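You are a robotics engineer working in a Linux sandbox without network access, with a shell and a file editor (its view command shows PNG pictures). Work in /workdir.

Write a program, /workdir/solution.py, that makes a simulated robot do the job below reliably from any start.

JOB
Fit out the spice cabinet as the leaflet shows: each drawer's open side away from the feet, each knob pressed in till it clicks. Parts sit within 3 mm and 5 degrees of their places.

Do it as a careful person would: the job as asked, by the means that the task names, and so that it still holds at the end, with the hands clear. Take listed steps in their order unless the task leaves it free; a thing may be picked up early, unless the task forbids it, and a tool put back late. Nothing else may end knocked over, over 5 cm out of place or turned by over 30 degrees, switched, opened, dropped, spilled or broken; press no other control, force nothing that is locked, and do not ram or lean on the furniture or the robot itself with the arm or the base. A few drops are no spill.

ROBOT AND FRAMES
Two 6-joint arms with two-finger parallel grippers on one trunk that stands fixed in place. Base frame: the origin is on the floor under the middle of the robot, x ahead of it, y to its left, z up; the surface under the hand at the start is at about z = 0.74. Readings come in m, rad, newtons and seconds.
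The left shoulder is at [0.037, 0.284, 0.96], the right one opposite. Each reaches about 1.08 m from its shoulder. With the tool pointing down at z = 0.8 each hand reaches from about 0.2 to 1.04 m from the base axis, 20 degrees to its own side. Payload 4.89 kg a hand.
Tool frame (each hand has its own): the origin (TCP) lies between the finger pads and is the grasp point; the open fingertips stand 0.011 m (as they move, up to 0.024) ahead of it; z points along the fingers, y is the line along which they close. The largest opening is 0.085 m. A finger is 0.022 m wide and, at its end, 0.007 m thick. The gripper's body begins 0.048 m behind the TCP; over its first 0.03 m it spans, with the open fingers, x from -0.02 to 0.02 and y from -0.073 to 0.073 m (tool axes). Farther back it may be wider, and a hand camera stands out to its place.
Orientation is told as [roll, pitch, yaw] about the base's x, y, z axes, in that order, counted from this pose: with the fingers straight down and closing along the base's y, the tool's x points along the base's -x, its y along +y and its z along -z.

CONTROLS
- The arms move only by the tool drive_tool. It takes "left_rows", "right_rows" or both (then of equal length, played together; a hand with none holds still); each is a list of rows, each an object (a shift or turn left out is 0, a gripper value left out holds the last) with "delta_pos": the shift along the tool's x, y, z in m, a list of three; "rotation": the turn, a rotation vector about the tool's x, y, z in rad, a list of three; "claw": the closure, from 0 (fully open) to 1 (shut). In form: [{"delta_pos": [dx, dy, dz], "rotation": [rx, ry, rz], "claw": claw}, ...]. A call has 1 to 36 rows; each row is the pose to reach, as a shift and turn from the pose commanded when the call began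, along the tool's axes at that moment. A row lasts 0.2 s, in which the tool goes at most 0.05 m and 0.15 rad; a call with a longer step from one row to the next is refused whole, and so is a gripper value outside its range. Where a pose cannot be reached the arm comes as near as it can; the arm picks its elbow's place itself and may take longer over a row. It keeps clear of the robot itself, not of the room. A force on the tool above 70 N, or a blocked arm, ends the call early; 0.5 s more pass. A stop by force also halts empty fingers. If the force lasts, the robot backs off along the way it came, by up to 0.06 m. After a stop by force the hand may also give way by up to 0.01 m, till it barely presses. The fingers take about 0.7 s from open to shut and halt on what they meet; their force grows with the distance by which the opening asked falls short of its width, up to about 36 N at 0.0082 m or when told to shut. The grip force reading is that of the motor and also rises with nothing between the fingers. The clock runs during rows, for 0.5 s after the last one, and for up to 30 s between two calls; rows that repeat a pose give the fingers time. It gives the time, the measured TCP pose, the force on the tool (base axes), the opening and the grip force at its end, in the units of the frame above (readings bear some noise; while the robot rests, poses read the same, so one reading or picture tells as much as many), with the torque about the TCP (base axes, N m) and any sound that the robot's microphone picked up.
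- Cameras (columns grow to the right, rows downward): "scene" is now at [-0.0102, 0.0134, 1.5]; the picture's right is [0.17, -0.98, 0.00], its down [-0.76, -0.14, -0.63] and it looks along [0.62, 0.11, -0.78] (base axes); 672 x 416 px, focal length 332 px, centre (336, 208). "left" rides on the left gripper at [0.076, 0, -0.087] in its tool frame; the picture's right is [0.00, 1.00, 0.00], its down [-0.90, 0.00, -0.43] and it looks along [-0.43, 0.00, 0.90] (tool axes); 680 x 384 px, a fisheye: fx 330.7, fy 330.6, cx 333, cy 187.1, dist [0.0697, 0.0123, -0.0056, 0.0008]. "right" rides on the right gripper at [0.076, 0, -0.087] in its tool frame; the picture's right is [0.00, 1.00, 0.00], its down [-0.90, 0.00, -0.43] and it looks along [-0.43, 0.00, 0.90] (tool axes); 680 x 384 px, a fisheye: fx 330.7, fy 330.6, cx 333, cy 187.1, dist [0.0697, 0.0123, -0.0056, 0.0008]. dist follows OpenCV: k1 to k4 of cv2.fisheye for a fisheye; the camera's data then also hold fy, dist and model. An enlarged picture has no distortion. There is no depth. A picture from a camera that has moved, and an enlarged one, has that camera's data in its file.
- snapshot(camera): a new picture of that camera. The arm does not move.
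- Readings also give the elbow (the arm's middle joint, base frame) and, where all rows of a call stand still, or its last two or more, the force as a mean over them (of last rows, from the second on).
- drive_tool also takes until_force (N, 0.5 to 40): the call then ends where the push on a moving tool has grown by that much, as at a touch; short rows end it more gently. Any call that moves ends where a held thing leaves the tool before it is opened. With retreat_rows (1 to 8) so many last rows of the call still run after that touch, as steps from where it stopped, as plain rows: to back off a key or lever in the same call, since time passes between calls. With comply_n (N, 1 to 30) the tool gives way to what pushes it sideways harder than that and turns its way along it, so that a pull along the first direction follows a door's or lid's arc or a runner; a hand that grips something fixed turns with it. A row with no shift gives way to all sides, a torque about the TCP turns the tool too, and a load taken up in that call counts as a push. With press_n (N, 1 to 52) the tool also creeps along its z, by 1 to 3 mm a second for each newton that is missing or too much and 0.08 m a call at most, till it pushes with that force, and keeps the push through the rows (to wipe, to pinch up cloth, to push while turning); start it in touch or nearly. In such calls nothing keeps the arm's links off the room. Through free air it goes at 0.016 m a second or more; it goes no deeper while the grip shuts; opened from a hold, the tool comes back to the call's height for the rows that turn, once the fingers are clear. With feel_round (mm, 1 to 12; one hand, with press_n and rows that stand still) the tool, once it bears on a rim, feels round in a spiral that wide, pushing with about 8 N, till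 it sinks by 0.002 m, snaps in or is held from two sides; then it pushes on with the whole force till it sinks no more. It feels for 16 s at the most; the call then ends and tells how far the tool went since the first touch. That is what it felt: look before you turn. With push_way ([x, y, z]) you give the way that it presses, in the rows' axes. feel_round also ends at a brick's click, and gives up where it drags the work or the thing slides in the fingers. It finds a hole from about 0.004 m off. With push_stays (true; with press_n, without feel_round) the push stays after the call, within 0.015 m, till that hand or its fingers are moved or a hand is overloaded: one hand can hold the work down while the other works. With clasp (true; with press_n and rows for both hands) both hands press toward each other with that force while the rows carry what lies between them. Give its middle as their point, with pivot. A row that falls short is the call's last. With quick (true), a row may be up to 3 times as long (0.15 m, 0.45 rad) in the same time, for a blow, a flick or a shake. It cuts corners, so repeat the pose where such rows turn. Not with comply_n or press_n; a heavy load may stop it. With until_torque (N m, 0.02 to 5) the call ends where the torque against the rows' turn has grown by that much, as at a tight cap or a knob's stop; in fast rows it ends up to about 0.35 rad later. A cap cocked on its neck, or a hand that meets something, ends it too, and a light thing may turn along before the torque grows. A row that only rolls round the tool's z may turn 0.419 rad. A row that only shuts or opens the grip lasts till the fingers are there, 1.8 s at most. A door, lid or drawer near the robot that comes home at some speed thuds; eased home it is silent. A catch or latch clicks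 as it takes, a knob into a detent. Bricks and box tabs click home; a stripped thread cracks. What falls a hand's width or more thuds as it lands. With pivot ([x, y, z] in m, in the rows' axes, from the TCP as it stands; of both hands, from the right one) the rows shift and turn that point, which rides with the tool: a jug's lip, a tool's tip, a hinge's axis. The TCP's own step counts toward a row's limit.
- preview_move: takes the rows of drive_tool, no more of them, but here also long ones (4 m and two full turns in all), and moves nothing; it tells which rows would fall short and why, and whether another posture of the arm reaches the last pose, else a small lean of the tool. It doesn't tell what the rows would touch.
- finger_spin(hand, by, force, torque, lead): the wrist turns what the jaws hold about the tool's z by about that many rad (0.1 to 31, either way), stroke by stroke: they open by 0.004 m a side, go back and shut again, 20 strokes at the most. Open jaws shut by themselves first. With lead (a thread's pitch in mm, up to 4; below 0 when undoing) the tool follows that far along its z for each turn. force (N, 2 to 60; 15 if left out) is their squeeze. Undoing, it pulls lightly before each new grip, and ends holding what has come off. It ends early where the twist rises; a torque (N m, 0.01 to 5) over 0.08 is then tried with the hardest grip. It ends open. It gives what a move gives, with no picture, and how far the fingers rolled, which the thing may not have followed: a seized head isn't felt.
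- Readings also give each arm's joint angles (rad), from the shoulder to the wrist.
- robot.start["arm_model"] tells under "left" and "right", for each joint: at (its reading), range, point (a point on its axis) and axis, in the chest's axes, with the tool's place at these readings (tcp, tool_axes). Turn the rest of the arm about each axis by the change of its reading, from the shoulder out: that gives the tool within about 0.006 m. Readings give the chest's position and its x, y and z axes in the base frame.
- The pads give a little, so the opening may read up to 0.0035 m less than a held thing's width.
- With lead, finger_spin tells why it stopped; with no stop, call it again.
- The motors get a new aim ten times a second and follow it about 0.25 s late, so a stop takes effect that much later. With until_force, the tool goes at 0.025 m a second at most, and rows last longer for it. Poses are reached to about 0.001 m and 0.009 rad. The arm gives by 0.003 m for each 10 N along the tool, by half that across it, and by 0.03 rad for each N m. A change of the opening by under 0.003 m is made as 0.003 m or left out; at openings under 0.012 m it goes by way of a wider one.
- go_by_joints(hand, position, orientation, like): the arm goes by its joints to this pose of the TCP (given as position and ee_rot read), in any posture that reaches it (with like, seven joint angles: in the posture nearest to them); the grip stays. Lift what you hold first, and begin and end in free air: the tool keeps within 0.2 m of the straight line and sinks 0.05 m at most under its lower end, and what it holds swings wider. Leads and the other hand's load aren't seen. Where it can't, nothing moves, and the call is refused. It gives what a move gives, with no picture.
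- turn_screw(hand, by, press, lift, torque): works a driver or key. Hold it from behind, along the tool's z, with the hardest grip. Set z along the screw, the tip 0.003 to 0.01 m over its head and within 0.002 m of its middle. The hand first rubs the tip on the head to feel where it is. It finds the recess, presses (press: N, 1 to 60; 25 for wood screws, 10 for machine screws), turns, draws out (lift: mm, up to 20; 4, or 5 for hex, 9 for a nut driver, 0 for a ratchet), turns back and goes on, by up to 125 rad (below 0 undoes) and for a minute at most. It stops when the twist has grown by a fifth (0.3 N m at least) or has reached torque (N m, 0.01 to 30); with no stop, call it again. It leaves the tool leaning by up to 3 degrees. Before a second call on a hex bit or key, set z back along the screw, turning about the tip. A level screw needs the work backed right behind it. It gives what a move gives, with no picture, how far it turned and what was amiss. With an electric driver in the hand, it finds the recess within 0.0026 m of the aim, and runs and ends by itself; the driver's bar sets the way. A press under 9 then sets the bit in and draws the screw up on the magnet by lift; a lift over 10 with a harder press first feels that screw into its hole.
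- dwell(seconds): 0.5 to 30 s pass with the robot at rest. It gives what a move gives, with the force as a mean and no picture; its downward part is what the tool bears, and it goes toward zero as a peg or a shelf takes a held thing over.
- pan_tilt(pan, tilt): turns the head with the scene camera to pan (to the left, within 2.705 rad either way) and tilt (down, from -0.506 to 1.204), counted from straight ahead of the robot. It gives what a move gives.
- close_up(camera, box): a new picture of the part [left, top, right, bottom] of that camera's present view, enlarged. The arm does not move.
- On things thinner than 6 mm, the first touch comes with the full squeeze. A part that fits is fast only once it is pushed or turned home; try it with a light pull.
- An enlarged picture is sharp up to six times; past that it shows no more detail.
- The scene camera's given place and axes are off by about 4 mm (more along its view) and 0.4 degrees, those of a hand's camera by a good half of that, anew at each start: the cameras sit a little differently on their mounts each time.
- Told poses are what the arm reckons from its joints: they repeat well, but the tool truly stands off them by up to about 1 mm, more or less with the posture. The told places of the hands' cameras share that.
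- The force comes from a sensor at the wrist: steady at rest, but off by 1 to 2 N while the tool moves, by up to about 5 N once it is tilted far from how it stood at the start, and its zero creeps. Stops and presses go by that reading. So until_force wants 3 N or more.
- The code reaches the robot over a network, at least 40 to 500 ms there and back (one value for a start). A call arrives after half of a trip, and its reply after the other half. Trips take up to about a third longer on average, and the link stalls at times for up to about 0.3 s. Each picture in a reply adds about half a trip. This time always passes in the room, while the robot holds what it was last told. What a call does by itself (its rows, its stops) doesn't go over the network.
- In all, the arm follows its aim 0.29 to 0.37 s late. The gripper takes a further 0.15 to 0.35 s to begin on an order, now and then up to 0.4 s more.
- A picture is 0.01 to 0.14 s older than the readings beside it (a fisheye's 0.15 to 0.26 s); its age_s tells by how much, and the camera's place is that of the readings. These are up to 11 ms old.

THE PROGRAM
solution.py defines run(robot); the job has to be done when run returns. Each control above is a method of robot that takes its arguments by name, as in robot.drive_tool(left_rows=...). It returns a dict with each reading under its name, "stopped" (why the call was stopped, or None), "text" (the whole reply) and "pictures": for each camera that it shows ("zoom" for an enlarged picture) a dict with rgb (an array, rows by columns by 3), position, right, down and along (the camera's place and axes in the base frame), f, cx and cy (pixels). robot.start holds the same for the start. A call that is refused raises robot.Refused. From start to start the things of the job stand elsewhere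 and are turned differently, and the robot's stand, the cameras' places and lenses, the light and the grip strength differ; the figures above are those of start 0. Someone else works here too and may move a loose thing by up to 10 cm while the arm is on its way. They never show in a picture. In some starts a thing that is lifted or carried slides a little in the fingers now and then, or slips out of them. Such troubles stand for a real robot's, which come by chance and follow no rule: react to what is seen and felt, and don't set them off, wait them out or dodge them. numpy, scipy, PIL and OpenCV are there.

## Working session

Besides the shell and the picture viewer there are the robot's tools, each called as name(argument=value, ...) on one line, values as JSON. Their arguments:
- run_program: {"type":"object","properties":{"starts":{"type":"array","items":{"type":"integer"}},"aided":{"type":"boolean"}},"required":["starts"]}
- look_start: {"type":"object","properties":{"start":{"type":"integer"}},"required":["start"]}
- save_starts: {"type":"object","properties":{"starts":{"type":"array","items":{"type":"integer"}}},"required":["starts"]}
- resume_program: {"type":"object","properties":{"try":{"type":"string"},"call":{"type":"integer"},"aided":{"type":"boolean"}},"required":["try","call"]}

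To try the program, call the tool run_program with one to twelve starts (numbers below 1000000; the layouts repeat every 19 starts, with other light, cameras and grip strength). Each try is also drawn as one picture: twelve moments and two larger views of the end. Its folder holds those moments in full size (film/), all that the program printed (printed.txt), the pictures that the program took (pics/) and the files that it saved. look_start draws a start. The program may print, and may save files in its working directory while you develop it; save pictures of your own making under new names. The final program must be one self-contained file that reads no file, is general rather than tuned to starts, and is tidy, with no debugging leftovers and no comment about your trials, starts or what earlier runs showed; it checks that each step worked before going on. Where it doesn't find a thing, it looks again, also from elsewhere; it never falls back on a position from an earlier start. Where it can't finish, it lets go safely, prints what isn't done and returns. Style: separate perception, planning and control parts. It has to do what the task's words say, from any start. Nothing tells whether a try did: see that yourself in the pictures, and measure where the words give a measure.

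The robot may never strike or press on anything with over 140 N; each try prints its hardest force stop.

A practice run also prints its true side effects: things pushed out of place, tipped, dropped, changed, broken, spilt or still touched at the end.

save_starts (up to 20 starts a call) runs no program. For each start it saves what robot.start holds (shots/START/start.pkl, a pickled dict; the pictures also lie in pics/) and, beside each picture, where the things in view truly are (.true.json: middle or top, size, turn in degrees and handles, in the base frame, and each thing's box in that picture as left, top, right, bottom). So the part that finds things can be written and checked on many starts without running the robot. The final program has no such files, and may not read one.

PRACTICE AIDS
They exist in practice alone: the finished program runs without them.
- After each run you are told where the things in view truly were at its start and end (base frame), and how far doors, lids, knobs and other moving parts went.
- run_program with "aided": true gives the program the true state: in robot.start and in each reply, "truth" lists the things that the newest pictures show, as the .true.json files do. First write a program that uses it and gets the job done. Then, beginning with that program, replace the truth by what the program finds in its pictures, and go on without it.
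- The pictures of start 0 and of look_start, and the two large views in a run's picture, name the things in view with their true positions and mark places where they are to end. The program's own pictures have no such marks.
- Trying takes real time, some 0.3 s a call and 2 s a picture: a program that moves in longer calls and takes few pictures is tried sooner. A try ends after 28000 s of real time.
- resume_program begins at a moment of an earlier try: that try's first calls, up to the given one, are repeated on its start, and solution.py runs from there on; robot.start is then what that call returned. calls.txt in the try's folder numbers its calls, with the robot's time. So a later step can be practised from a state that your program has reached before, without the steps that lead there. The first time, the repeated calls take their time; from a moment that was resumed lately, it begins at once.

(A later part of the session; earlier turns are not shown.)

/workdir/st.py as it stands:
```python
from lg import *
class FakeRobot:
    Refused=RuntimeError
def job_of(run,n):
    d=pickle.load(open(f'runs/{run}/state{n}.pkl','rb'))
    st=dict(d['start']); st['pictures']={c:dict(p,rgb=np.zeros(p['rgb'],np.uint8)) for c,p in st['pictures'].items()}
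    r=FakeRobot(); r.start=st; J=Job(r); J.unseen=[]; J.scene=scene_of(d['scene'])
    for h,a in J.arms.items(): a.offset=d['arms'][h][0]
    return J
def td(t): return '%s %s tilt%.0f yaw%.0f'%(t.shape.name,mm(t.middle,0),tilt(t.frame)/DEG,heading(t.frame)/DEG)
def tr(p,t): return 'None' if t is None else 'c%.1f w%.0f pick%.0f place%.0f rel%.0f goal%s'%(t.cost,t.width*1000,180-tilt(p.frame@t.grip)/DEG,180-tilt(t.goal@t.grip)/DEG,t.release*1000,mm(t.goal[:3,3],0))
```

```bash
cd /workdir; ls; cat build.sh; wc -l src/*.py; cat src/d_scene.py
```

```text
body.py
build.sh
col.py
core.py
dbg.py
dev.py
e1.py
ed.py
fit0.py
fit1.py
fit2.py
lg.py
lib0.py
meas1.py
meas2.py
meas3.py
mont.py
off.py
old
oldcore
pic.py
pics
res.sh
runs
shots
solution.py
src
st.py
start0
t1.py
t2.py
t3.py
t4.py
t_cal.py
t_car.py
t_chroma.py
t_col.py
t_det.py
t_fix.py
t_gr.py
t_ik.py
t_k.py
t_k2.py
t_k3.py
t_leaf.py
t_meas.py
t_noise.py
t_pl.py
t_plan.py
t_plan2.py
t_rev.py
t_route.py
t_self.py
t_self2.py
t_slide.py
t_sup.py
t_sv.py
t_sv2.py
t_tb.py
t_tb2.py
t_tb3.py
t_wh.py
tmp
tr.sh
x0.py
x1.py
x2.py
x3.py
x4.py
x5.py
x6.py
#!/bin/bash
cd /workdir; cat src/[a-z]_*.py > core.py; cp core.py solution.py
if [ -n "$1" ]; then cat dbg.py $1 >> solution.py; fi
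   123 src/a_geometry.py
   321 src/b_models.py
   395 src/c_perception.py
   577 src/d_scene.py
    64 src/e_kinematics.py
   343 src/f_planning.py
   204 src/g_control.py
   457 src/h_job.py
  2484 total


# ---- Finding the fixed things ---------------------------------------------------------

MAT_LEVEL = TABLE_HEIGHT + MAT_THICKNESS
POSSIBLE, LIKELY, SURE = 0.57, 0.67, 0.78


def blobs(mask, least_area):
    """Pixel lists of a mask's connected parts, the largest first."""
    count, index, stats, _ = cv2.connectedComponentsWithStats(mask.astype(np.uint8))
    order = [part for part in 1 + np.argsort(-stats[1:count, cv2.CC_STAT_AREA])
             if stats[part, cv2.CC_STAT_AREA] >= least_area]
    return [np.argwhere(index == part)[:, ::-1] for part in order]


def find_carcass(view):
    """The carcass's pose, from the large red patches of a picture of the table, or None."""
    found = []
    for pixels in blobs(view.labels == RED, 1000)[:3]:
        near = view.on_level(pixels.mean(0), MAT_LEVEL + CARCASS_DEPTH / 2)
        frames = guesses(CARCASS, view, pixels.mean(0), (MAT_LEVEL, MAT_LEVEL), 300, np.eye(4))
        rough = colour_search(CARCASS, frames, [view], [], (MAT_LEVEL, MAT_LEVEL), spreads((12, 12, 0), (0, 0, 10)))[0][0]
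        merits = [colour_merits(view, CARCASS, near, [])]
        for spin in CARCASS.spins:
            frame = fit(CARCASS, rough @ spin, [view], spreads((8, 8, 1), (0.3, 0.3, 3)))
            found.append((support(CARCASS, frame, [view]), colour_scores(CARCASS, frame[None], [view], merits)[0], frame))
        agreed, _, frame = max(found, key=lambda entry: entry[0] * entry[1])
        if agreed > 0.55:
            return frame
    return None


def find_slab(shape, view, frames):
    """The best of many poses for a board that is wood on a plain ground, or plain on wood; or None."""
    wood = cv2.blur((view.labels == WOOD).astype(np.float32), (5, 5)) * (1 if shape.colour == WOOD else -1)
    edges = shape.edges[::max(1, len(shape.edges) // 50)]
    reach = min(10 * MM, 0.3 * np.ptp(shape.corners[:, 0])) * unit((edges[:, 6:9] + edges[:, 9:12]) * [1, 1, 0])

    def scores(trials):
        total = 0
        for side in (-1, 1):
            pixels = view.project(apply(trials, edges[:, :3] + side * reach))[0]
            column, row = np.moveaxis(np.clip(pixels, 0, view.size - 1).astype(int), -1, 0)
            total = total - side * wood[row, column].mean(1)
        return total

    for scale in (1, 0.6, 0.3, 0.15):
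        frames = frames[np.argsort(-scores(frames))[:60]]
        steps = RANDOM.normal(size=(1200, 6)) * spreads((12, 20, 0), (0, 0, 3)) * scale
        frames = np.r_[frames, [nudged(frame, step) for frame, step in zip(itertools.cycle(frames), steps)]]
    merit = scores(frames)
    return frames[merit.argmax()] if merit.max() > 0.2 else None


def find_fixtures(carcass, wide, views):
    """The mat under the carcass, the leaflet behind it and the knobs' rack, as far as they are found."""
    found = []
    for shape, stand, low, high, tolerance in (
            (MAT, shift(z=MAT_THICKNESS), (-0.1, -0.25, -0.2), (0.1, 0.25, 0.2), spreads((3, 3, 0), (0, 0, 0.5))),
            (LEAFLET, LEAFLET_ON_STAND, (0.12, -0.4, -0.5), (0.5, 0.4, 0.5), spreads((5, 5, 1), (0.3, 0.5, 1.5))),
            (RACK, shift(z=MAT_THICKNESS + 10 * MM), (-0.2, -0.4, -0.2), (0.2, 0.4, 0.2),
             spreads((3, 5, 0), (0, 0, 1)))):
        x, y, angle = RANDOM.uniform(low, high, (15000, 3)).T
        frames = np.tile(np.eye(4), (len(x), 1, 1))
        frames[:, :3, :3] = Rotation.from_rotvec(np.outer(angle, UP)).as_matrix()
        frames[:, :3, 3] = np.c_[x, y, np.full(len(x), -CARCASS_DEPTH - MAT_THICKNESS)]
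        frame = find_slab(shape, wide, carcass.frame @ frames @ stand)
        if frame is not None:
            found.append(Thing(shape, fit(shape, frame, [wide] + views, tolerance, [carcass])))
    return found


# ---- Finding the parts ----------------------------------------------------------------

def near_side(thing, eye):
    """Points on a thing's surface, and the share that each has in what the eye sees of the thing."""
    points, normals = apply(thing.frame, thing.shape.points), thing.shape.normals @ thing.frame[:3, :3].T
    weights = np.maximum((unit(eye - points) * normals).sum(1), 0) * thing.shape.areas
    return points, weights / weights.sum()


def share_seen(thing, view, things):
    """How much of a thing's near side is in a picture and not hidden."""
    points, weights = near_side(thing, view.eye)
    return weights @ (view.inside(view.project(points)[0]) & ~view.hidden(points, things))


def colour_share(thing, views, things):
    """How much of what should show of a thing's main block has its colour; a knob in shade looks grey."""
    shape, agreed, total = thing.shape, 0.0, 1e-9
    main = shape.colours == shape.colour
    points, normals = apply(thing.frame, shape.points[main]), shape.normals[main] @ thing.frame[:3, :3].T
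    for view in views:
        pixels = view.project(points)[0]
        seen = view.inside(pixels) & ~view.hidden(points, things)
        if shape in DRAWERS:
            seen &= ~sight_blocked(apply(inverse(thing.frame), view.eye), shape.points[main], shape.boxes[1:] * 0.99)
        labels = view.labels[tuple(pixels[seen].round().astype(int).T[::-1])]
        weights = (np.maximum((unit(view.eye - points) * normals).sum(1), 0) * shape.areas[main])[seen]
        agreed += weights @ ((labels == shape.colour) + 0.85 * (labels == GREY) * (shape is KNOB))
        total += weights @ (labels != DARK)
    return agreed / total


def hollowness(thing, views, things):
    """How much darker than their rims the two long sides of a drawer look inside: open side first."""
    half = thing.shape.boxes[1][1, 1]
    depths = np.linspace(-64, -20, 8) * MM
    rim = [(y, z) for y in (-half + 2 * MM, half - 2 * MM) for z in depths]
    inner = [(y, z) for y in (-half + 7 * MM, half - 7 * MM) for z in depths]
    results = []
    for side in (1, -1):
        rim_points, inner_points = (apply(thing.frame, [(side * 22.4 * MM, y, z) for y, z in part])
                                    for part in (rim, inner))
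        drops = []
        for view in views:
            eye = apply(inverse(thing.frame), view.eye)
            (rim_pixels, depth), (inner_pixels, _) = view.project(rim_points), view.project(inner_points)
            seen = (view.inside(rim_pixels) & view.inside(inner_pixels) & ~view.hidden(rim_points, things)
                    & ~view.hidden(inner_points, things) & (depth / view.focal < 1.1 * MM)
                    & (side * unit(eye - thing.shape.middle - [side * 22.4 * MM, 0, 0])[0] > 0.25))
            bright, dark = (view.contrast[(*pixels[seen].round().astype(int).T[::-1], 0)]
                            for pixels in (rim_pixels, inner_pixels))
            drops += list(bright - dark)
        results.append(np.mean(drops) if len(drops) >= 6 else None)
    return results


def edge_votes(thing, views, things):
    """Number of a thing's edge points that the views show, less the number that they lack."""
    return sum((2 * EdgeProbe(view, thing.shape, thing.frame, 1.2 * MM, things).agreement() - 1).sum() for view in views)


def settled(thing, views, things, spread):
    """The thing fitted to the views' edges; a knob's frame is spun to keep its y axis level."""
    frame = fit(thing.shape, thing.frame, views, spread, things)
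    if thing.shape is KNOB:
        frame = frame @ turn(z=np.arctan2(-frame[2, 1], -frame[2, 0]))
    return Thing(thing.shape, frame)


def groove_signs(thing, views, things):
    """For both faces of a shelf and each place of a groove: above 0 where one shows, below 0 where none does."""
    along, signs = np.arange(-56, 56.1, 0.5), np.zeros((2, len(GROOVE_PLACES)))
    zones = np.abs(along[2:-2] - np.array(GROOVE_PLACES)[:, None]) < 6
    for (row, face), view in itertools.product(enumerate((1, -1)), views):
        if face * unit(apply(inverse(thing.frame), view.eye))[0] < 0.15:
            continue
        points = apply(thing.frame, np.stack(np.meshgrid(5 * face, along, np.linspace(-31, 31, 32)), -1)[:, 0] * MM)
        pixels = view.project(points)[0]
        seen = view.inside(pixels) & ~view.hidden(points, things)
        seen = seen[4:] & seen[:-4]
        shades = cv2.remap(view.contrast[..., 0], pixels.astype(np.float32), None, cv2.INTER_LINEAR)
        slopes = np.abs(((shades[4:] - shades[:-4]) * seen).sum(1)) / np.maximum(seen.sum(1), 1)
        clear = seen.sum(1) >= 8
        plain = slopes[clear & ~zones.any(0)]
        for column, zone in enumerate(zones):
            if clear[zone].all() and len(plain) > 30:
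                signs[row, column] += np.clip(np.log(slopes[zone].max() / (3 * np.quantile(plain, 0.9) + 0.01)), -0.7, 0.7)
    return signs


def best_match(thing, views, things):
    """The thing as the kind of shelf, and turned the way, that its grooves bear out; as it is, in case of doubt."""
    if thing.shape not in SHELVES:
        return thing
    signs = groove_signs(thing, views, things)
    best, best_merit = thing, (signs * thing.shape.grooves).sum() + 0.35
    for shape, (spin, order) in itertools.product(SHELVES, ((0, 1), (np.pi, -1))):
        merit = (signs[::order] * shape.grooves).sum()
        if merit + 0.01 * (shape is thing.shape) > best_merit:
            best, best_merit = Thing(shape, thing.frame @ turn(z=spin)), merit + 0.01 * (shape is thing.shape)
    return best


def plausibility(thing, views, things):
    """From 0 to 1: how well colours and edges bear a thing out."""
    return colour_share(thing, views, things) * np.sqrt(support(thing.shape, thing.frame, views, things))


def overlap(thing, others):
    """How deep a thing reaches into the others."""
    points = apply(thing.frame, np.r_[thing.shape.points, [thing.shape.middle]])
    return -min([0.0] + [other.distance(points).min() for other in others])


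def is_at_rest(thing, others, slack):
    """Whether a thing comes near enough to the others, on all sides of its middle, to be borne by them."""
    points = apply(thing.frame, np.r_[thing.shape.corners, thing.shape.edges[::2, :3]])
    gaps = np.min([points[:, 2] - TABLE_HEIGHT] + [other.distance(points) for other in others
                                                   if other.distance(thing.middle) < thing.shape.radius + slack], axis=0)
    bearings = np.arange(8) * np.pi / 4
    reach = (points[gaps < slack] - thing.middle)[:, :2] @ np.array([np.cos(bearings), np.sin(bearings)])
    return (reach > -slack).any(0).all()


def levelled(thing, things):
    """The pose at which a thing would lie square on the mat or the table, if that is near its own; or None."""
    shape, frame = thing.shape, thing.frame
    if shape is not KNOB:
        axis = np.abs(frame[2, :3]).argmax()
        frame = nudged(frame, np.r_[0, 0, 0, swing(frame[:3, axis] * np.sign(frame[2, axis]), UP)], thing.middle)
    on_mat = any(other.shape is MAT and other.distance(np.r_[thing.middle[:2], MAT_LEVEL]) < 2 * MM for other in things)
    level = MAT_LEVEL if on_mat else TABLE_HEIGHT
    frame = rested(shape, frame[None], level, level)[0]
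    near = np.linalg.norm(apply(frame, shape.corners) - apply(thing.frame, shape.corners), axis=1).max()
    return frame if near < min(0.35 * shape.radius, 18 * MM) else None


def polished(thing, views, things, spread):
    """The thing fitted to the views and turned the way they bear out best; it is believed less if it can't lie so."""
    shape, screens = thing.shape, [other for other in things if other.shape is not MAT]
    solid = [other for other in things if other.shape in (CARCASS, MAT)]
    spins = (0, np.pi / 2) if shape is SMALL_DRAWER else (0,)
    fits = [settled(Thing(shape, thing.frame @ turn(z=spin)), views, screens, spread * (1 + spin)) for spin in spins]
    votes, best = max(((edge_votes(match, views, screens), match) for match in fits), key=lambda entry: entry[0])
    flat = levelled(best, things)
    if flat is not None:
        lean = 1 if shape is KNOB else 0.2
        lying = settled(Thing(shape, flat), views, screens, spread * (1, 1, 0.25, lean, lean, 1))
        if edge_votes(lying, views, screens) > votes - abs(votes) * (0.4 if overlap(best, solid) > 2.5 * MM else 0.08):
            best = lying
    best = best_match(best, views, screens)
    best.belief = plausibility(best, views, screens)
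    if overlap(best, solid) > 3 * MM:
        best.belief *= 0.8
    if not is_at_rest(best, things, 5 * MM):
        best.belief *= 0.85
    return best


# ---- Finding a board by its straight edges, where colour does not set it off -----------

def straight_edges(view, things):
    """The straight edges of red things in a picture that no known thing has, as pairs of end pixels."""
    detector = cv2.createLineSegmentDetector(cv2.LSD_REFINE_STD, 0.7, 0.8, 0.9)
    pictures = (60 * (view.contrast[..., 0] - 2.2), 128 + 60 * cv2.GaussianBlur(view.contrast[..., 2], (0, 0), 1.2))
    found = [detector.detect(np.clip(picture, 0, 255).astype(np.uint8))[0] for picture in pictures]
    ends = np.concatenate([lines.reshape(-1, 2, 2) for lines in found if lines is not None] + [np.zeros((0, 2, 2))])
    column, row = ends.mean(1).clip(0, view.size - 1).astype(int).T
    reddish = cv2.blur((view.labels == RED).astype(np.float32), (9, 9))[row, column] > 0.15
    ends = ends[reddish & (np.linalg.norm(ends[:, 1] - ends[:, 0], axis=1) > 18)]
    known = np.array([apply(thing.frame, edge[:2]) for thing in things if thing.shape is not KNOB
                      for corners in thing.shape.boxes for edge in box_edges(corners, 0)])
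    sights, rays = unit(known - view.eye), view.rays(ends)
    middles = unit(sights.sum(1))
    aside = np.abs(rays @ unit(np.cross(sights[:, 0], sights[:, 1])).T).max(1)
    within = unit(rays.sum(1)) @ middles.T > (middles * sights[:, 0]).sum(1)
    return ends[~(within & (aside * np.linalg.norm(known.mean(1) - view.eye, axis=1) < 1.8 * MM)).any(1)]


class EdgeMap:
    """How near each pixel of a view is to an unexplained straight edge of each direction."""

    SECTORS = 12

    def __init__(self, view, things):
        self.view, self.ends = view, straight_edges(view, things)
        self.rays = view.rays(self.ends)
< truncated lines 345-403 >
...start) @ rolls @ shift(z=slide)
                          @ turn(*swing(np.eye(3)[axis], UP)) @ pose(-corner))
    return np.concatenate(frames + [np.zeros((0, 4, 4))])


def edge_scores(shape, frames, maps, tolerance):
    """How well the unexplained edges of some views bear out each of many poses of a board."""
    edges = shape.edges[np.linspace(0, len(shape.edges) - 1, 40).astype(int)]
    points = apply(frames, edges[:, :3])
    directions, first, second = (edges[:, column:column + 3] @ np.swapaxes(frames[:, :3, :3], 1, 2) for column in (3, 6, 9))
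    scores = np.zeros(len(frames))
    for edge_map in maps:
        sight = edge_map.view.eye - points
        seen = ((first * sight).sum(-1) > 0) | ((second * sight).sum(-1) > 0)
        scores += (edge_map.merits(points, directions, tolerance) * seen).sum(1)
    return scores


def novelty(thing, maps, things):
    """Share of a thing's visible edges that lie on unexplained edges of the views."""
    merits = []
    for edges in maps:
        points, directions, _ = thing.shape.outline(apply(inverse(thing.frame), edges.view.eye))
        points, directions = apply(thing.frame, points), directions @ thing.frame[:3, :3].T
        seen = edges.view.inside(edges.view.project(points)[0]) & ~edges.view.hidden(points, things)
        merits += list(edges.merits(points[seen], directions[seen], 2 * MM))
    return sum(merits) / max(len(merits), 150)


def trace_board(shape, views, things):
    """The board that best accounts for the straight edges which no known thing has, or None."""
    maps, screens = [EdgeMap(view, things) for view in views], [thing for thing in things if thing.shape is not MAT]
    cores = np.array(list(itertools.product((-1, 0, 1), repeat=3))) * (shape.boxes[0][1] - 2.5 * MM)
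    candidates = []
    for start, end in edges_in_room(maps, things, np.ptp(shape.corners), 30):
        frames = poses_on_edge(shape, start, end)
        frames = frames[apply(frames, cores)[..., 2].min(1) > TABLE_HEIGHT]
        for thing in things:
            if thing.distance(start) < 2 * shape.radius:
                frames = frames[thing.distance(apply(frames, cores)).min(1) > 0]
        showing = sorted(maps, key=lambda edges: -edges.merits((start + end) / 2, unit(end - start), 2 * MM))
        frames = frames[np.argsort(-edge_scores(shape, frames, showing[:3], 4 * MM))[:100]]
        frames = np.array([frame for frame in frames if is_at_rest(Thing(shape, frame), things, 6 * MM)])
        if len(frames):
            scores = edge_scores(shape, frames, maps, 3 * MM)
            candidates.append((scores.max(), frames[scores.argmax()]))
    boards = [polished(Thing(shape, frame), views, things, spreads(2, 2))
              for _, frame in sorted(candidates, key=lambda candidate: -candidate[0])[:3]]
    boards = [(novelty(board, maps, screens) * board.belief, board) for board in boards
              if board.belief > LIKELY and overlap(board, things) < 3 * MM and is_at_rest(board, things, 4 * MM)]
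    merit, best = max(boards, key=lambda entry: entry[0], default=(0, None))
    return best if merit > 0.3 else None


# ---- Keeping track ----------------------------------------------------------------------

def in_hand(part, views, tool, things):
    """A part that is pinched at about a pose, fitted to the views; it may have sunk or swung between the pads."""
    shape, closing = part.shape, tool[:3, 1]
    level = unit(np.cross(closing, UP))
    axes, play = np.c_[level, closing, np.cross(level, closing)], 2.5 if shape is KNOB else 0.25
    best = fit(shape, part.frame, views, spreads((0.7, 0.4, 3), (play, 0.6 + play, play)), things, axes)
    best_support = support(shape, best, views, things) + 0.05
    for angle in (0, 20, -20, 40, -40, 60, -60, 80, -80):
        start = nudged(part.frame, np.r_[0, 0, 0, angle * DEG * closing], apply(tool, (0, 0, 8 * MM)))
        frame = fit(shape, start, views, spreads((5, 0.5, 6), (2 * play, 8 + 2 * play, 2 * play)), things, axes)
        agreed = support(shape, frame, views, things) - 0.05 * (angle != 0)
        if agreed > best_support:
            best, best_support = frame, agreed
        if best_support > 0.75 or len(views) < 3 or shape is KNOB:
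            break
    found = Thing(shape, best)
    found.belief = max(support(shape, best, views[:1], things), support(shape, best, views, things))
    return found


def is_reversed(part, views, things):
    """Whether the side of a part that is meant for the feet shows the wrong grooves, or is open."""
    if part.shape in DRAWERS:
        return (hollowness(part, views, things)[1] or 0) > 0.2
    return best_match(part, views, things) is not part


def align(view, anchor, things, slack=1):
    """Correct a view so that a known thing appears where it is; return that correction."""
    seen_at = fit(anchor.shape, anchor.frame, [view], slack * spreads((0.8, 0.8, 0.6), (0.02, 0.02, 0.25)), things)
    correction = anchor.frame @ inverse(seen_at)
    view.correction = correction @ view.correction
    return correction


class Seat:
    """A place, in the frame of the thing that takes it, where a part of a shape is to end."""

    def __init__(self, shape, anchor, place):
        self.shape, self.anchor, self.place, self.part = shape, anchor, place, None
        self.kinds = SHELVES if shape in SHELVES else (shape,)

    @property
    def frame(self):
        return self.anchor.frame @ self.place

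    @property
    def top(self):
        return apply(self.frame, self.shape.corners[:, 2].max() * UP)


class Scene:
    """Where the carcass, the things round it, the loose parts and the fitted parts are."""

    def __init__(self, carcass):
        self.carcass = Thing(CARCASS, carcass)
        self.fixtures, self.loose, self.fitted = [], [], []
        self.bad_grasps = []

    def things(self, but=None):
        return [thing for thing in [self.carcass] + self.fixtures + self.fitted + self.loose if thing is not but]

    def screens(self, but=None):
        """The things that may hide a part."""
        return [thing for thing in self.things(but) if thing.shape is not MAT]

    def follow_carcass(self, view):
        """Move the carcass and what is in it to where a view shows it; return whether the view bears that out."""
        screens, before = self.screens(self.carcass), self.carcass.frame
        if len(EdgeProbe(view, CARCASS, before, MM, screens).points) < 50:
            return True
        for spread in (spreads((1.5, 1.5, 0), (0, 0, 0.5)), spreads((8, 8, 0), (0, 0, 3))):
            frame = fit(CARCASS, before, [view], spread, screens)
            if support(CARCASS, frame, [view], screens) > 0.6:
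                self.move_carcass(frame)
                return True
        return False

    def move_carcass(self, frame):
        motion = frame @ inverse(self.carcass.frame)
        for thing in [self.carcass] + self.fitted:
            thing.frame = motion @ thing.frame

    def add_holders(self):
        """Note the blocks that stay behind when a standing board is taken."""
        for thing in self.loose:
            if thing.shape in HOLDERS and abs(thing.frame[2, 2]) > 0.98:
                foot = np.r_[thing.frame[:2, 3], self.carcass.frame[2, 3] - CARCASS_DEPTH + 35 * MM]
                self.fixtures.append(Thing(HOLDERS[thing.shape], pose(foot) @ turn(z=heading(thing.frame))))

    def ground(self, points, radius, things):
        """Lowest and highest level at which something near the points could rest on the table or the things."""
        heights = np.arange(TABLE_HEIGHT, TABLE_HEIGHT + 0.1, MM)
        columns = np.array([[(*point[:2] + radius * np.array(step), height) for height in heights]
                            for point in points for step in itertools.product((-1, 0, 1), repeat=2)])
        solid = np.min([thing.distance(columns) for thing in things if thing.shape is not LEAFLET], axis=0) < 0.5 * MM
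        levels = np.where(solid, heights, TABLE_HEIGHT).max(1)
        return levels.min(), levels.max()

    def unexplained(self, view, colour):
        """Patches of a colour that no known thing accounts for: a pixel, its width, and whether it is all in view."""
        known = [thing.grown(3 * MM) for thing in self.things() if thing.shape.colour == colour]
        known += [Thing(LEAFLET, thing.frame, thing.boxes + [[0.04 * (colour == BLUE), 0, 0], [0, 0, 0]])
                  for thing in self.fixtures if thing.shape is LEAFLET]
        mask = (view.labels == colour) & ~cv2.resize(view.behind(known, 2.0), tuple(view.size)).astype(bool)
        depth = cv2.distanceTransform(np.pad(mask, 1).astype(np.uint8), cv2.DIST_L2, 3)[1:-1, 1:-1]
        seeds = []
        for pixels in blobs(mask, 30):
            widths = depth[pixels[:, 1], pixels[:, 0]]
            core = pixels[widths > 0.8 * widths.max()]
            seed = core[np.argmin(np.linalg.norm(core - core.mean(0), axis=1))]
            point = view.on_level(seed, MAT_LEVEL + 0.02)
            size = np.linalg.norm(point - view.eye) / view.focal
            slim, least = (4.5, 130) if colour == WHITE else (3, 300)
            if (widths.max() * size > slim * MM and len(pixels) * size ** 2 > least * MM ** 2
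                    and (colour != WHITE or widths.max() * size < 16 * MM)
                    and 0.2 < point[0] < 1.05 and abs(point[1]) < 0.75):
                seeds.append((seed, widths.max(), view.inside(pixels, 12).all()))
        return seeds

    def identify(self, view, pixel, shapes, views):
        """The part, of one of the shapes, that best accounts for a pixel; or None."""
        low, high = (view.on_level(pixel, MAT_LEVEL + height) for height in (0.02, 0.11))
        things = self.screens()
        solid = [thing for thing in things if thing.shape is LEAFLET or thing not in self.fixtures]
        best, best_merit = None, 0
        for usual in (True, False):
            for shape in shapes:
                heights = self.ground([low] if usual else [low, high], min(shape.radius, 0.03),
                                      [thing for thing in self.things() if not usual or thing not in self.loose])
                frames = guesses(shape, view, pixel, heights, 400 if usual else 2000, USUAL[shape] if usual else None)
                seeing = [other for other in views if other is view
                          or other.inside(other.project(apply(frames, shape.boxes[:1].mean(1)).mean((0, 1)))[0], 10)]
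                size = 0.25 * min(shape.radius, 0.03) / MM
                spread = spreads(size, (0, 0, 15) if usual else 15)
                for frame, score in colour_search(shape, frames, seeing, things, heights, spread, 2 if usual else 3):
                    if score > best_merit:
                        thing = polished(Thing(shape, frame), seeing, self.things(), spreads(1.5, 3 if shape is KNOB else 1.5))
                        merit = score * thing.belief ** 4
                        if thing.belief > POSSIBLE and merit > best_merit and overlap(thing, solid) < 4 * MM:
                            best, best_merit = thing, merit
            if best is not None and best.belief > SURE + 0.05:
                break
        return best

    def lacks(self, shapes, belief=LIKELY):
        """Whether a part of one of the shapes has not been found with that much belief."""
        found = sum(thing.shape in shapes for thing in self.fitted + [part for part in self.loose if part.belief > belief])
        return found < sum(KIT[shape] for shape in shapes)

    def recheck(self, views, near):
        """Fit anew the loose parts that the views don't bear out; take out and return those left in doubt."""
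        doubtful, shapes = [], [thing.shape for thing in self.loose + self.fitted]
        for thing in list(self.loose):
            surplus = thing.shape in DRAWERS and shapes.count(thing.shape) > KIT[thing.shape]
            others = self.screens(thing)
            central = near is not None and np.linalg.norm(thing.middle - near) < 0.01
            seeing = [view for view in views if share_seen(thing, view, others) > (0.3 if central else 0.8)]
            wanted = 1 if central or surplus else SURE if thing.belief < SURE else POSSIBLE
            if seeing and plausibility(thing, seeing, others) < wanted:
                thing.become(polished(thing, seeing, self.things(thing), spreads(3, 3)))
                if thing.belief < SURE or surplus:
                    self.loose.remove(thing)
                    doubtful.append(thing)
        return doubtful

    def add(self, thing):
        """Note a part that may well be there, unless a likelier one takes up its room."""
        if thing is not None and thing.belief > POSSIBLE:
            rivals = [other for other in self.loose if max(overlap(thing, [other]), overlap(other, [thing])) > 2.7 * MM]
            if all(other.belief < thing.belief for other in rivals):
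                self.loose = [other for other in self.loose if other not in rivals] + [thing]

    def update(self, views, near=None):
        """Check the loose parts that the views show, and add those that are lacking or lie near a point."""
        doubtful = self.recheck(views, near)
        for shapes in (DRAWERS, BOARDS, (KNOB,)):
            colour = shapes[0].colour
            seeds = [(whole, width, view, pixel) for view in views for pixel, width, whole in self.unexplained(view, colour)]
            for whole, _, view, pixel in sorted(seeds, key=lambda seed: seed[:2], reverse=True):
                close = near is not None and np.linalg.norm(view.on_level(pixel, near[2]) - near) < 0.09
                alike = [thing.grown(2 * MM) for thing in self.loose if thing.shape in shapes]
                if (close or self.lacks(shapes) and (whole or near is None)) and not view.hidden(
                        view.eye + 2 * view.rays([pixel]), alike)[0]:
                    self.add(self.identify(view, pixel, [shape for shape in shapes if shape is not UPPER_SHELF], views))
        for shapes in (SHELVES, (PARTITION,)):
            if near is not None and len(views) >= 4 and self.lacks(shapes, SURE):
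                unsure = [thing for thing in self.loose if thing.shape in BOARDS and thing.belief < SURE]
                self.add(trace_board(shapes[0], views, [thing for thing in self.things() if thing not in unsure]))
        for thing in doubtful:
            self.add(thing)

    def refine(self, thing, views):
        """Fit a loose part closely, and turn a drawer's frame to its open side; return whether that is known."""
        others = self.screens(thing)
        thing.become(polished(thing, views, self.things(thing), spreads(1.5, 2)))
        if thing.shape not in DRAWERS:
            return True
        ahead, behind = hollowness(thing, views, others)
        lead = (0.2 if ahead is None else ahead) - (0.2 if behind is None else behind)
        if lead < 0:
            thing.frame = thing.frame @ turn(z=np.pi)
        return abs(lead) > (0.25 if None not in (ahead, behind) else 0.15)
```

```bash
cd /workdir; cat t_sv2.py; cat t4.py; cat ed.py; ls runs
```

```text
import sys,os
if os.environ.get('CORE'): sys.path.insert(0,os.environ['CORE'])
from lg import *
import json,glob,core
def truth(start):
    T=[]
    for f in glob.glob(f'shots/{start}/pics/*.true.json'):
        for x in json.load(open(f))['things']:
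            if not any(y['name']==x['name'] and np.allclose(y['centre'],x['centre'],atol=0.003) for y in T): T.append(x)
    return T
for run in sys.argv[2:]:
  for seed in eval(sys.argv[1]):
    core.RANDOM.bit_generator.state=np.random.default_rng(seed).bit_generator.state
    L=log(run); e=L[0]; V=[view_of(d) for d in e['views']]; S=scene_of(e['scene']); t0=time.process_time()
    S.update(V)
    T=[x for x in truth(int(run.split('start')[1])%19) if any(w in x['name'] for w in ('shelf','partition','drawer','knob'))]
    out=[]; err=[]
    for t in S.loose:
        x=min(T,key=lambda x:np.linalg.norm(x['centre']-t.middle)); d=np.linalg.norm(x['centre']-t.middle)
        if d>0.008 and (t.shape is not KNOB or d<0.03) or x['name'][:3]!=t.shape.name[:3] and t.shape in DRAWERS: out.append('%s%.2f(%s %.0f t%.0f/%.0f)'%(t.shape.name[0],t.belief,x['name'][:3],d*1000,tilt(t.frame)/DEG,x['tilt']))
        elif d<0.008: err.append(d)
    print(run,'%.0fs'%(time.process_time()-t0),''.join(sorted(t.shape.name[0] for t in S.loose)),len(S.loose),'err%.1f'%(np.mean(err)*1000),'b%.2f'%np.mean([t.belief for t in S.loose]),' '.join(out),flush=True)
from st import *
import core
run=sys.argv[1]; names=sys.argv[2].split(',')
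core.RANDOM.bit_generator.state=np.random.default_rng(1).bit_generator.state
L=log(run); e=L[0]; V=[view_of(d) for d in e['views']]; S=scene_of(e['scene'])
P=core.polished
def pol(t,v,th,sp):
    r=P(t,v,th,sp)
    if any(n in t.shape.name for n in names) and r.belief>0.45:
        scr=[o for o in th if o.shape is not MAT]
        print(td(t),'->',td(r),'b%.2f pl%.2f ov%.1f rest%d'%(r.belief,plausibility(r,v,scr),1000*overlap(r,[o for o in th if o.shape in (MAT,CARCASS)]),is_at_rest(r,th,0.005)))
    return r
core.polished=pol
S.update(V)
def sub(f,a,b,n=1):
    f=f if '.' in f else __import__('glob').glob(f'/workdir/src/{f}_*.py')[0]
    s=open(f).read(); assert s.count(a)>=1,(f,a); open(f,'w').write(s.replace(a,b) if n==0 else s.replace(a,b,n))
def between(f,a,b,new):
    f=f if '.' in f else __import__('glob').glob(f'/workdir/src/{f}_*.py')[0]
    s=open(f).read(); i=s.index(a); j=s.index(b,i+1) if b else len(s); open(f,'w').write(s[:i]+new+s[j:])
002_start1
003_start0
004_start0
005_start0
006_start10
006_start18
006_start2
006_start4
006_start6
006_start9
007_start0
008_start0
009_start0
010_start0
011_start1
011_start10
011_start12
011_start14
011_start16
011_start2
011_start3
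011_start4
011_start5
011_start6
011_start7
011_start9
012_start1
013_start1
014_start1
015_start0
015_start2
015_start3
016_start4
016_start5
016_start6
016_start7
016_start8
016_start9
017_start10
017_start11
017_start4
017_start6
018_start12
018_start4
018_start5
018_start6
018_start7
018_start9
```

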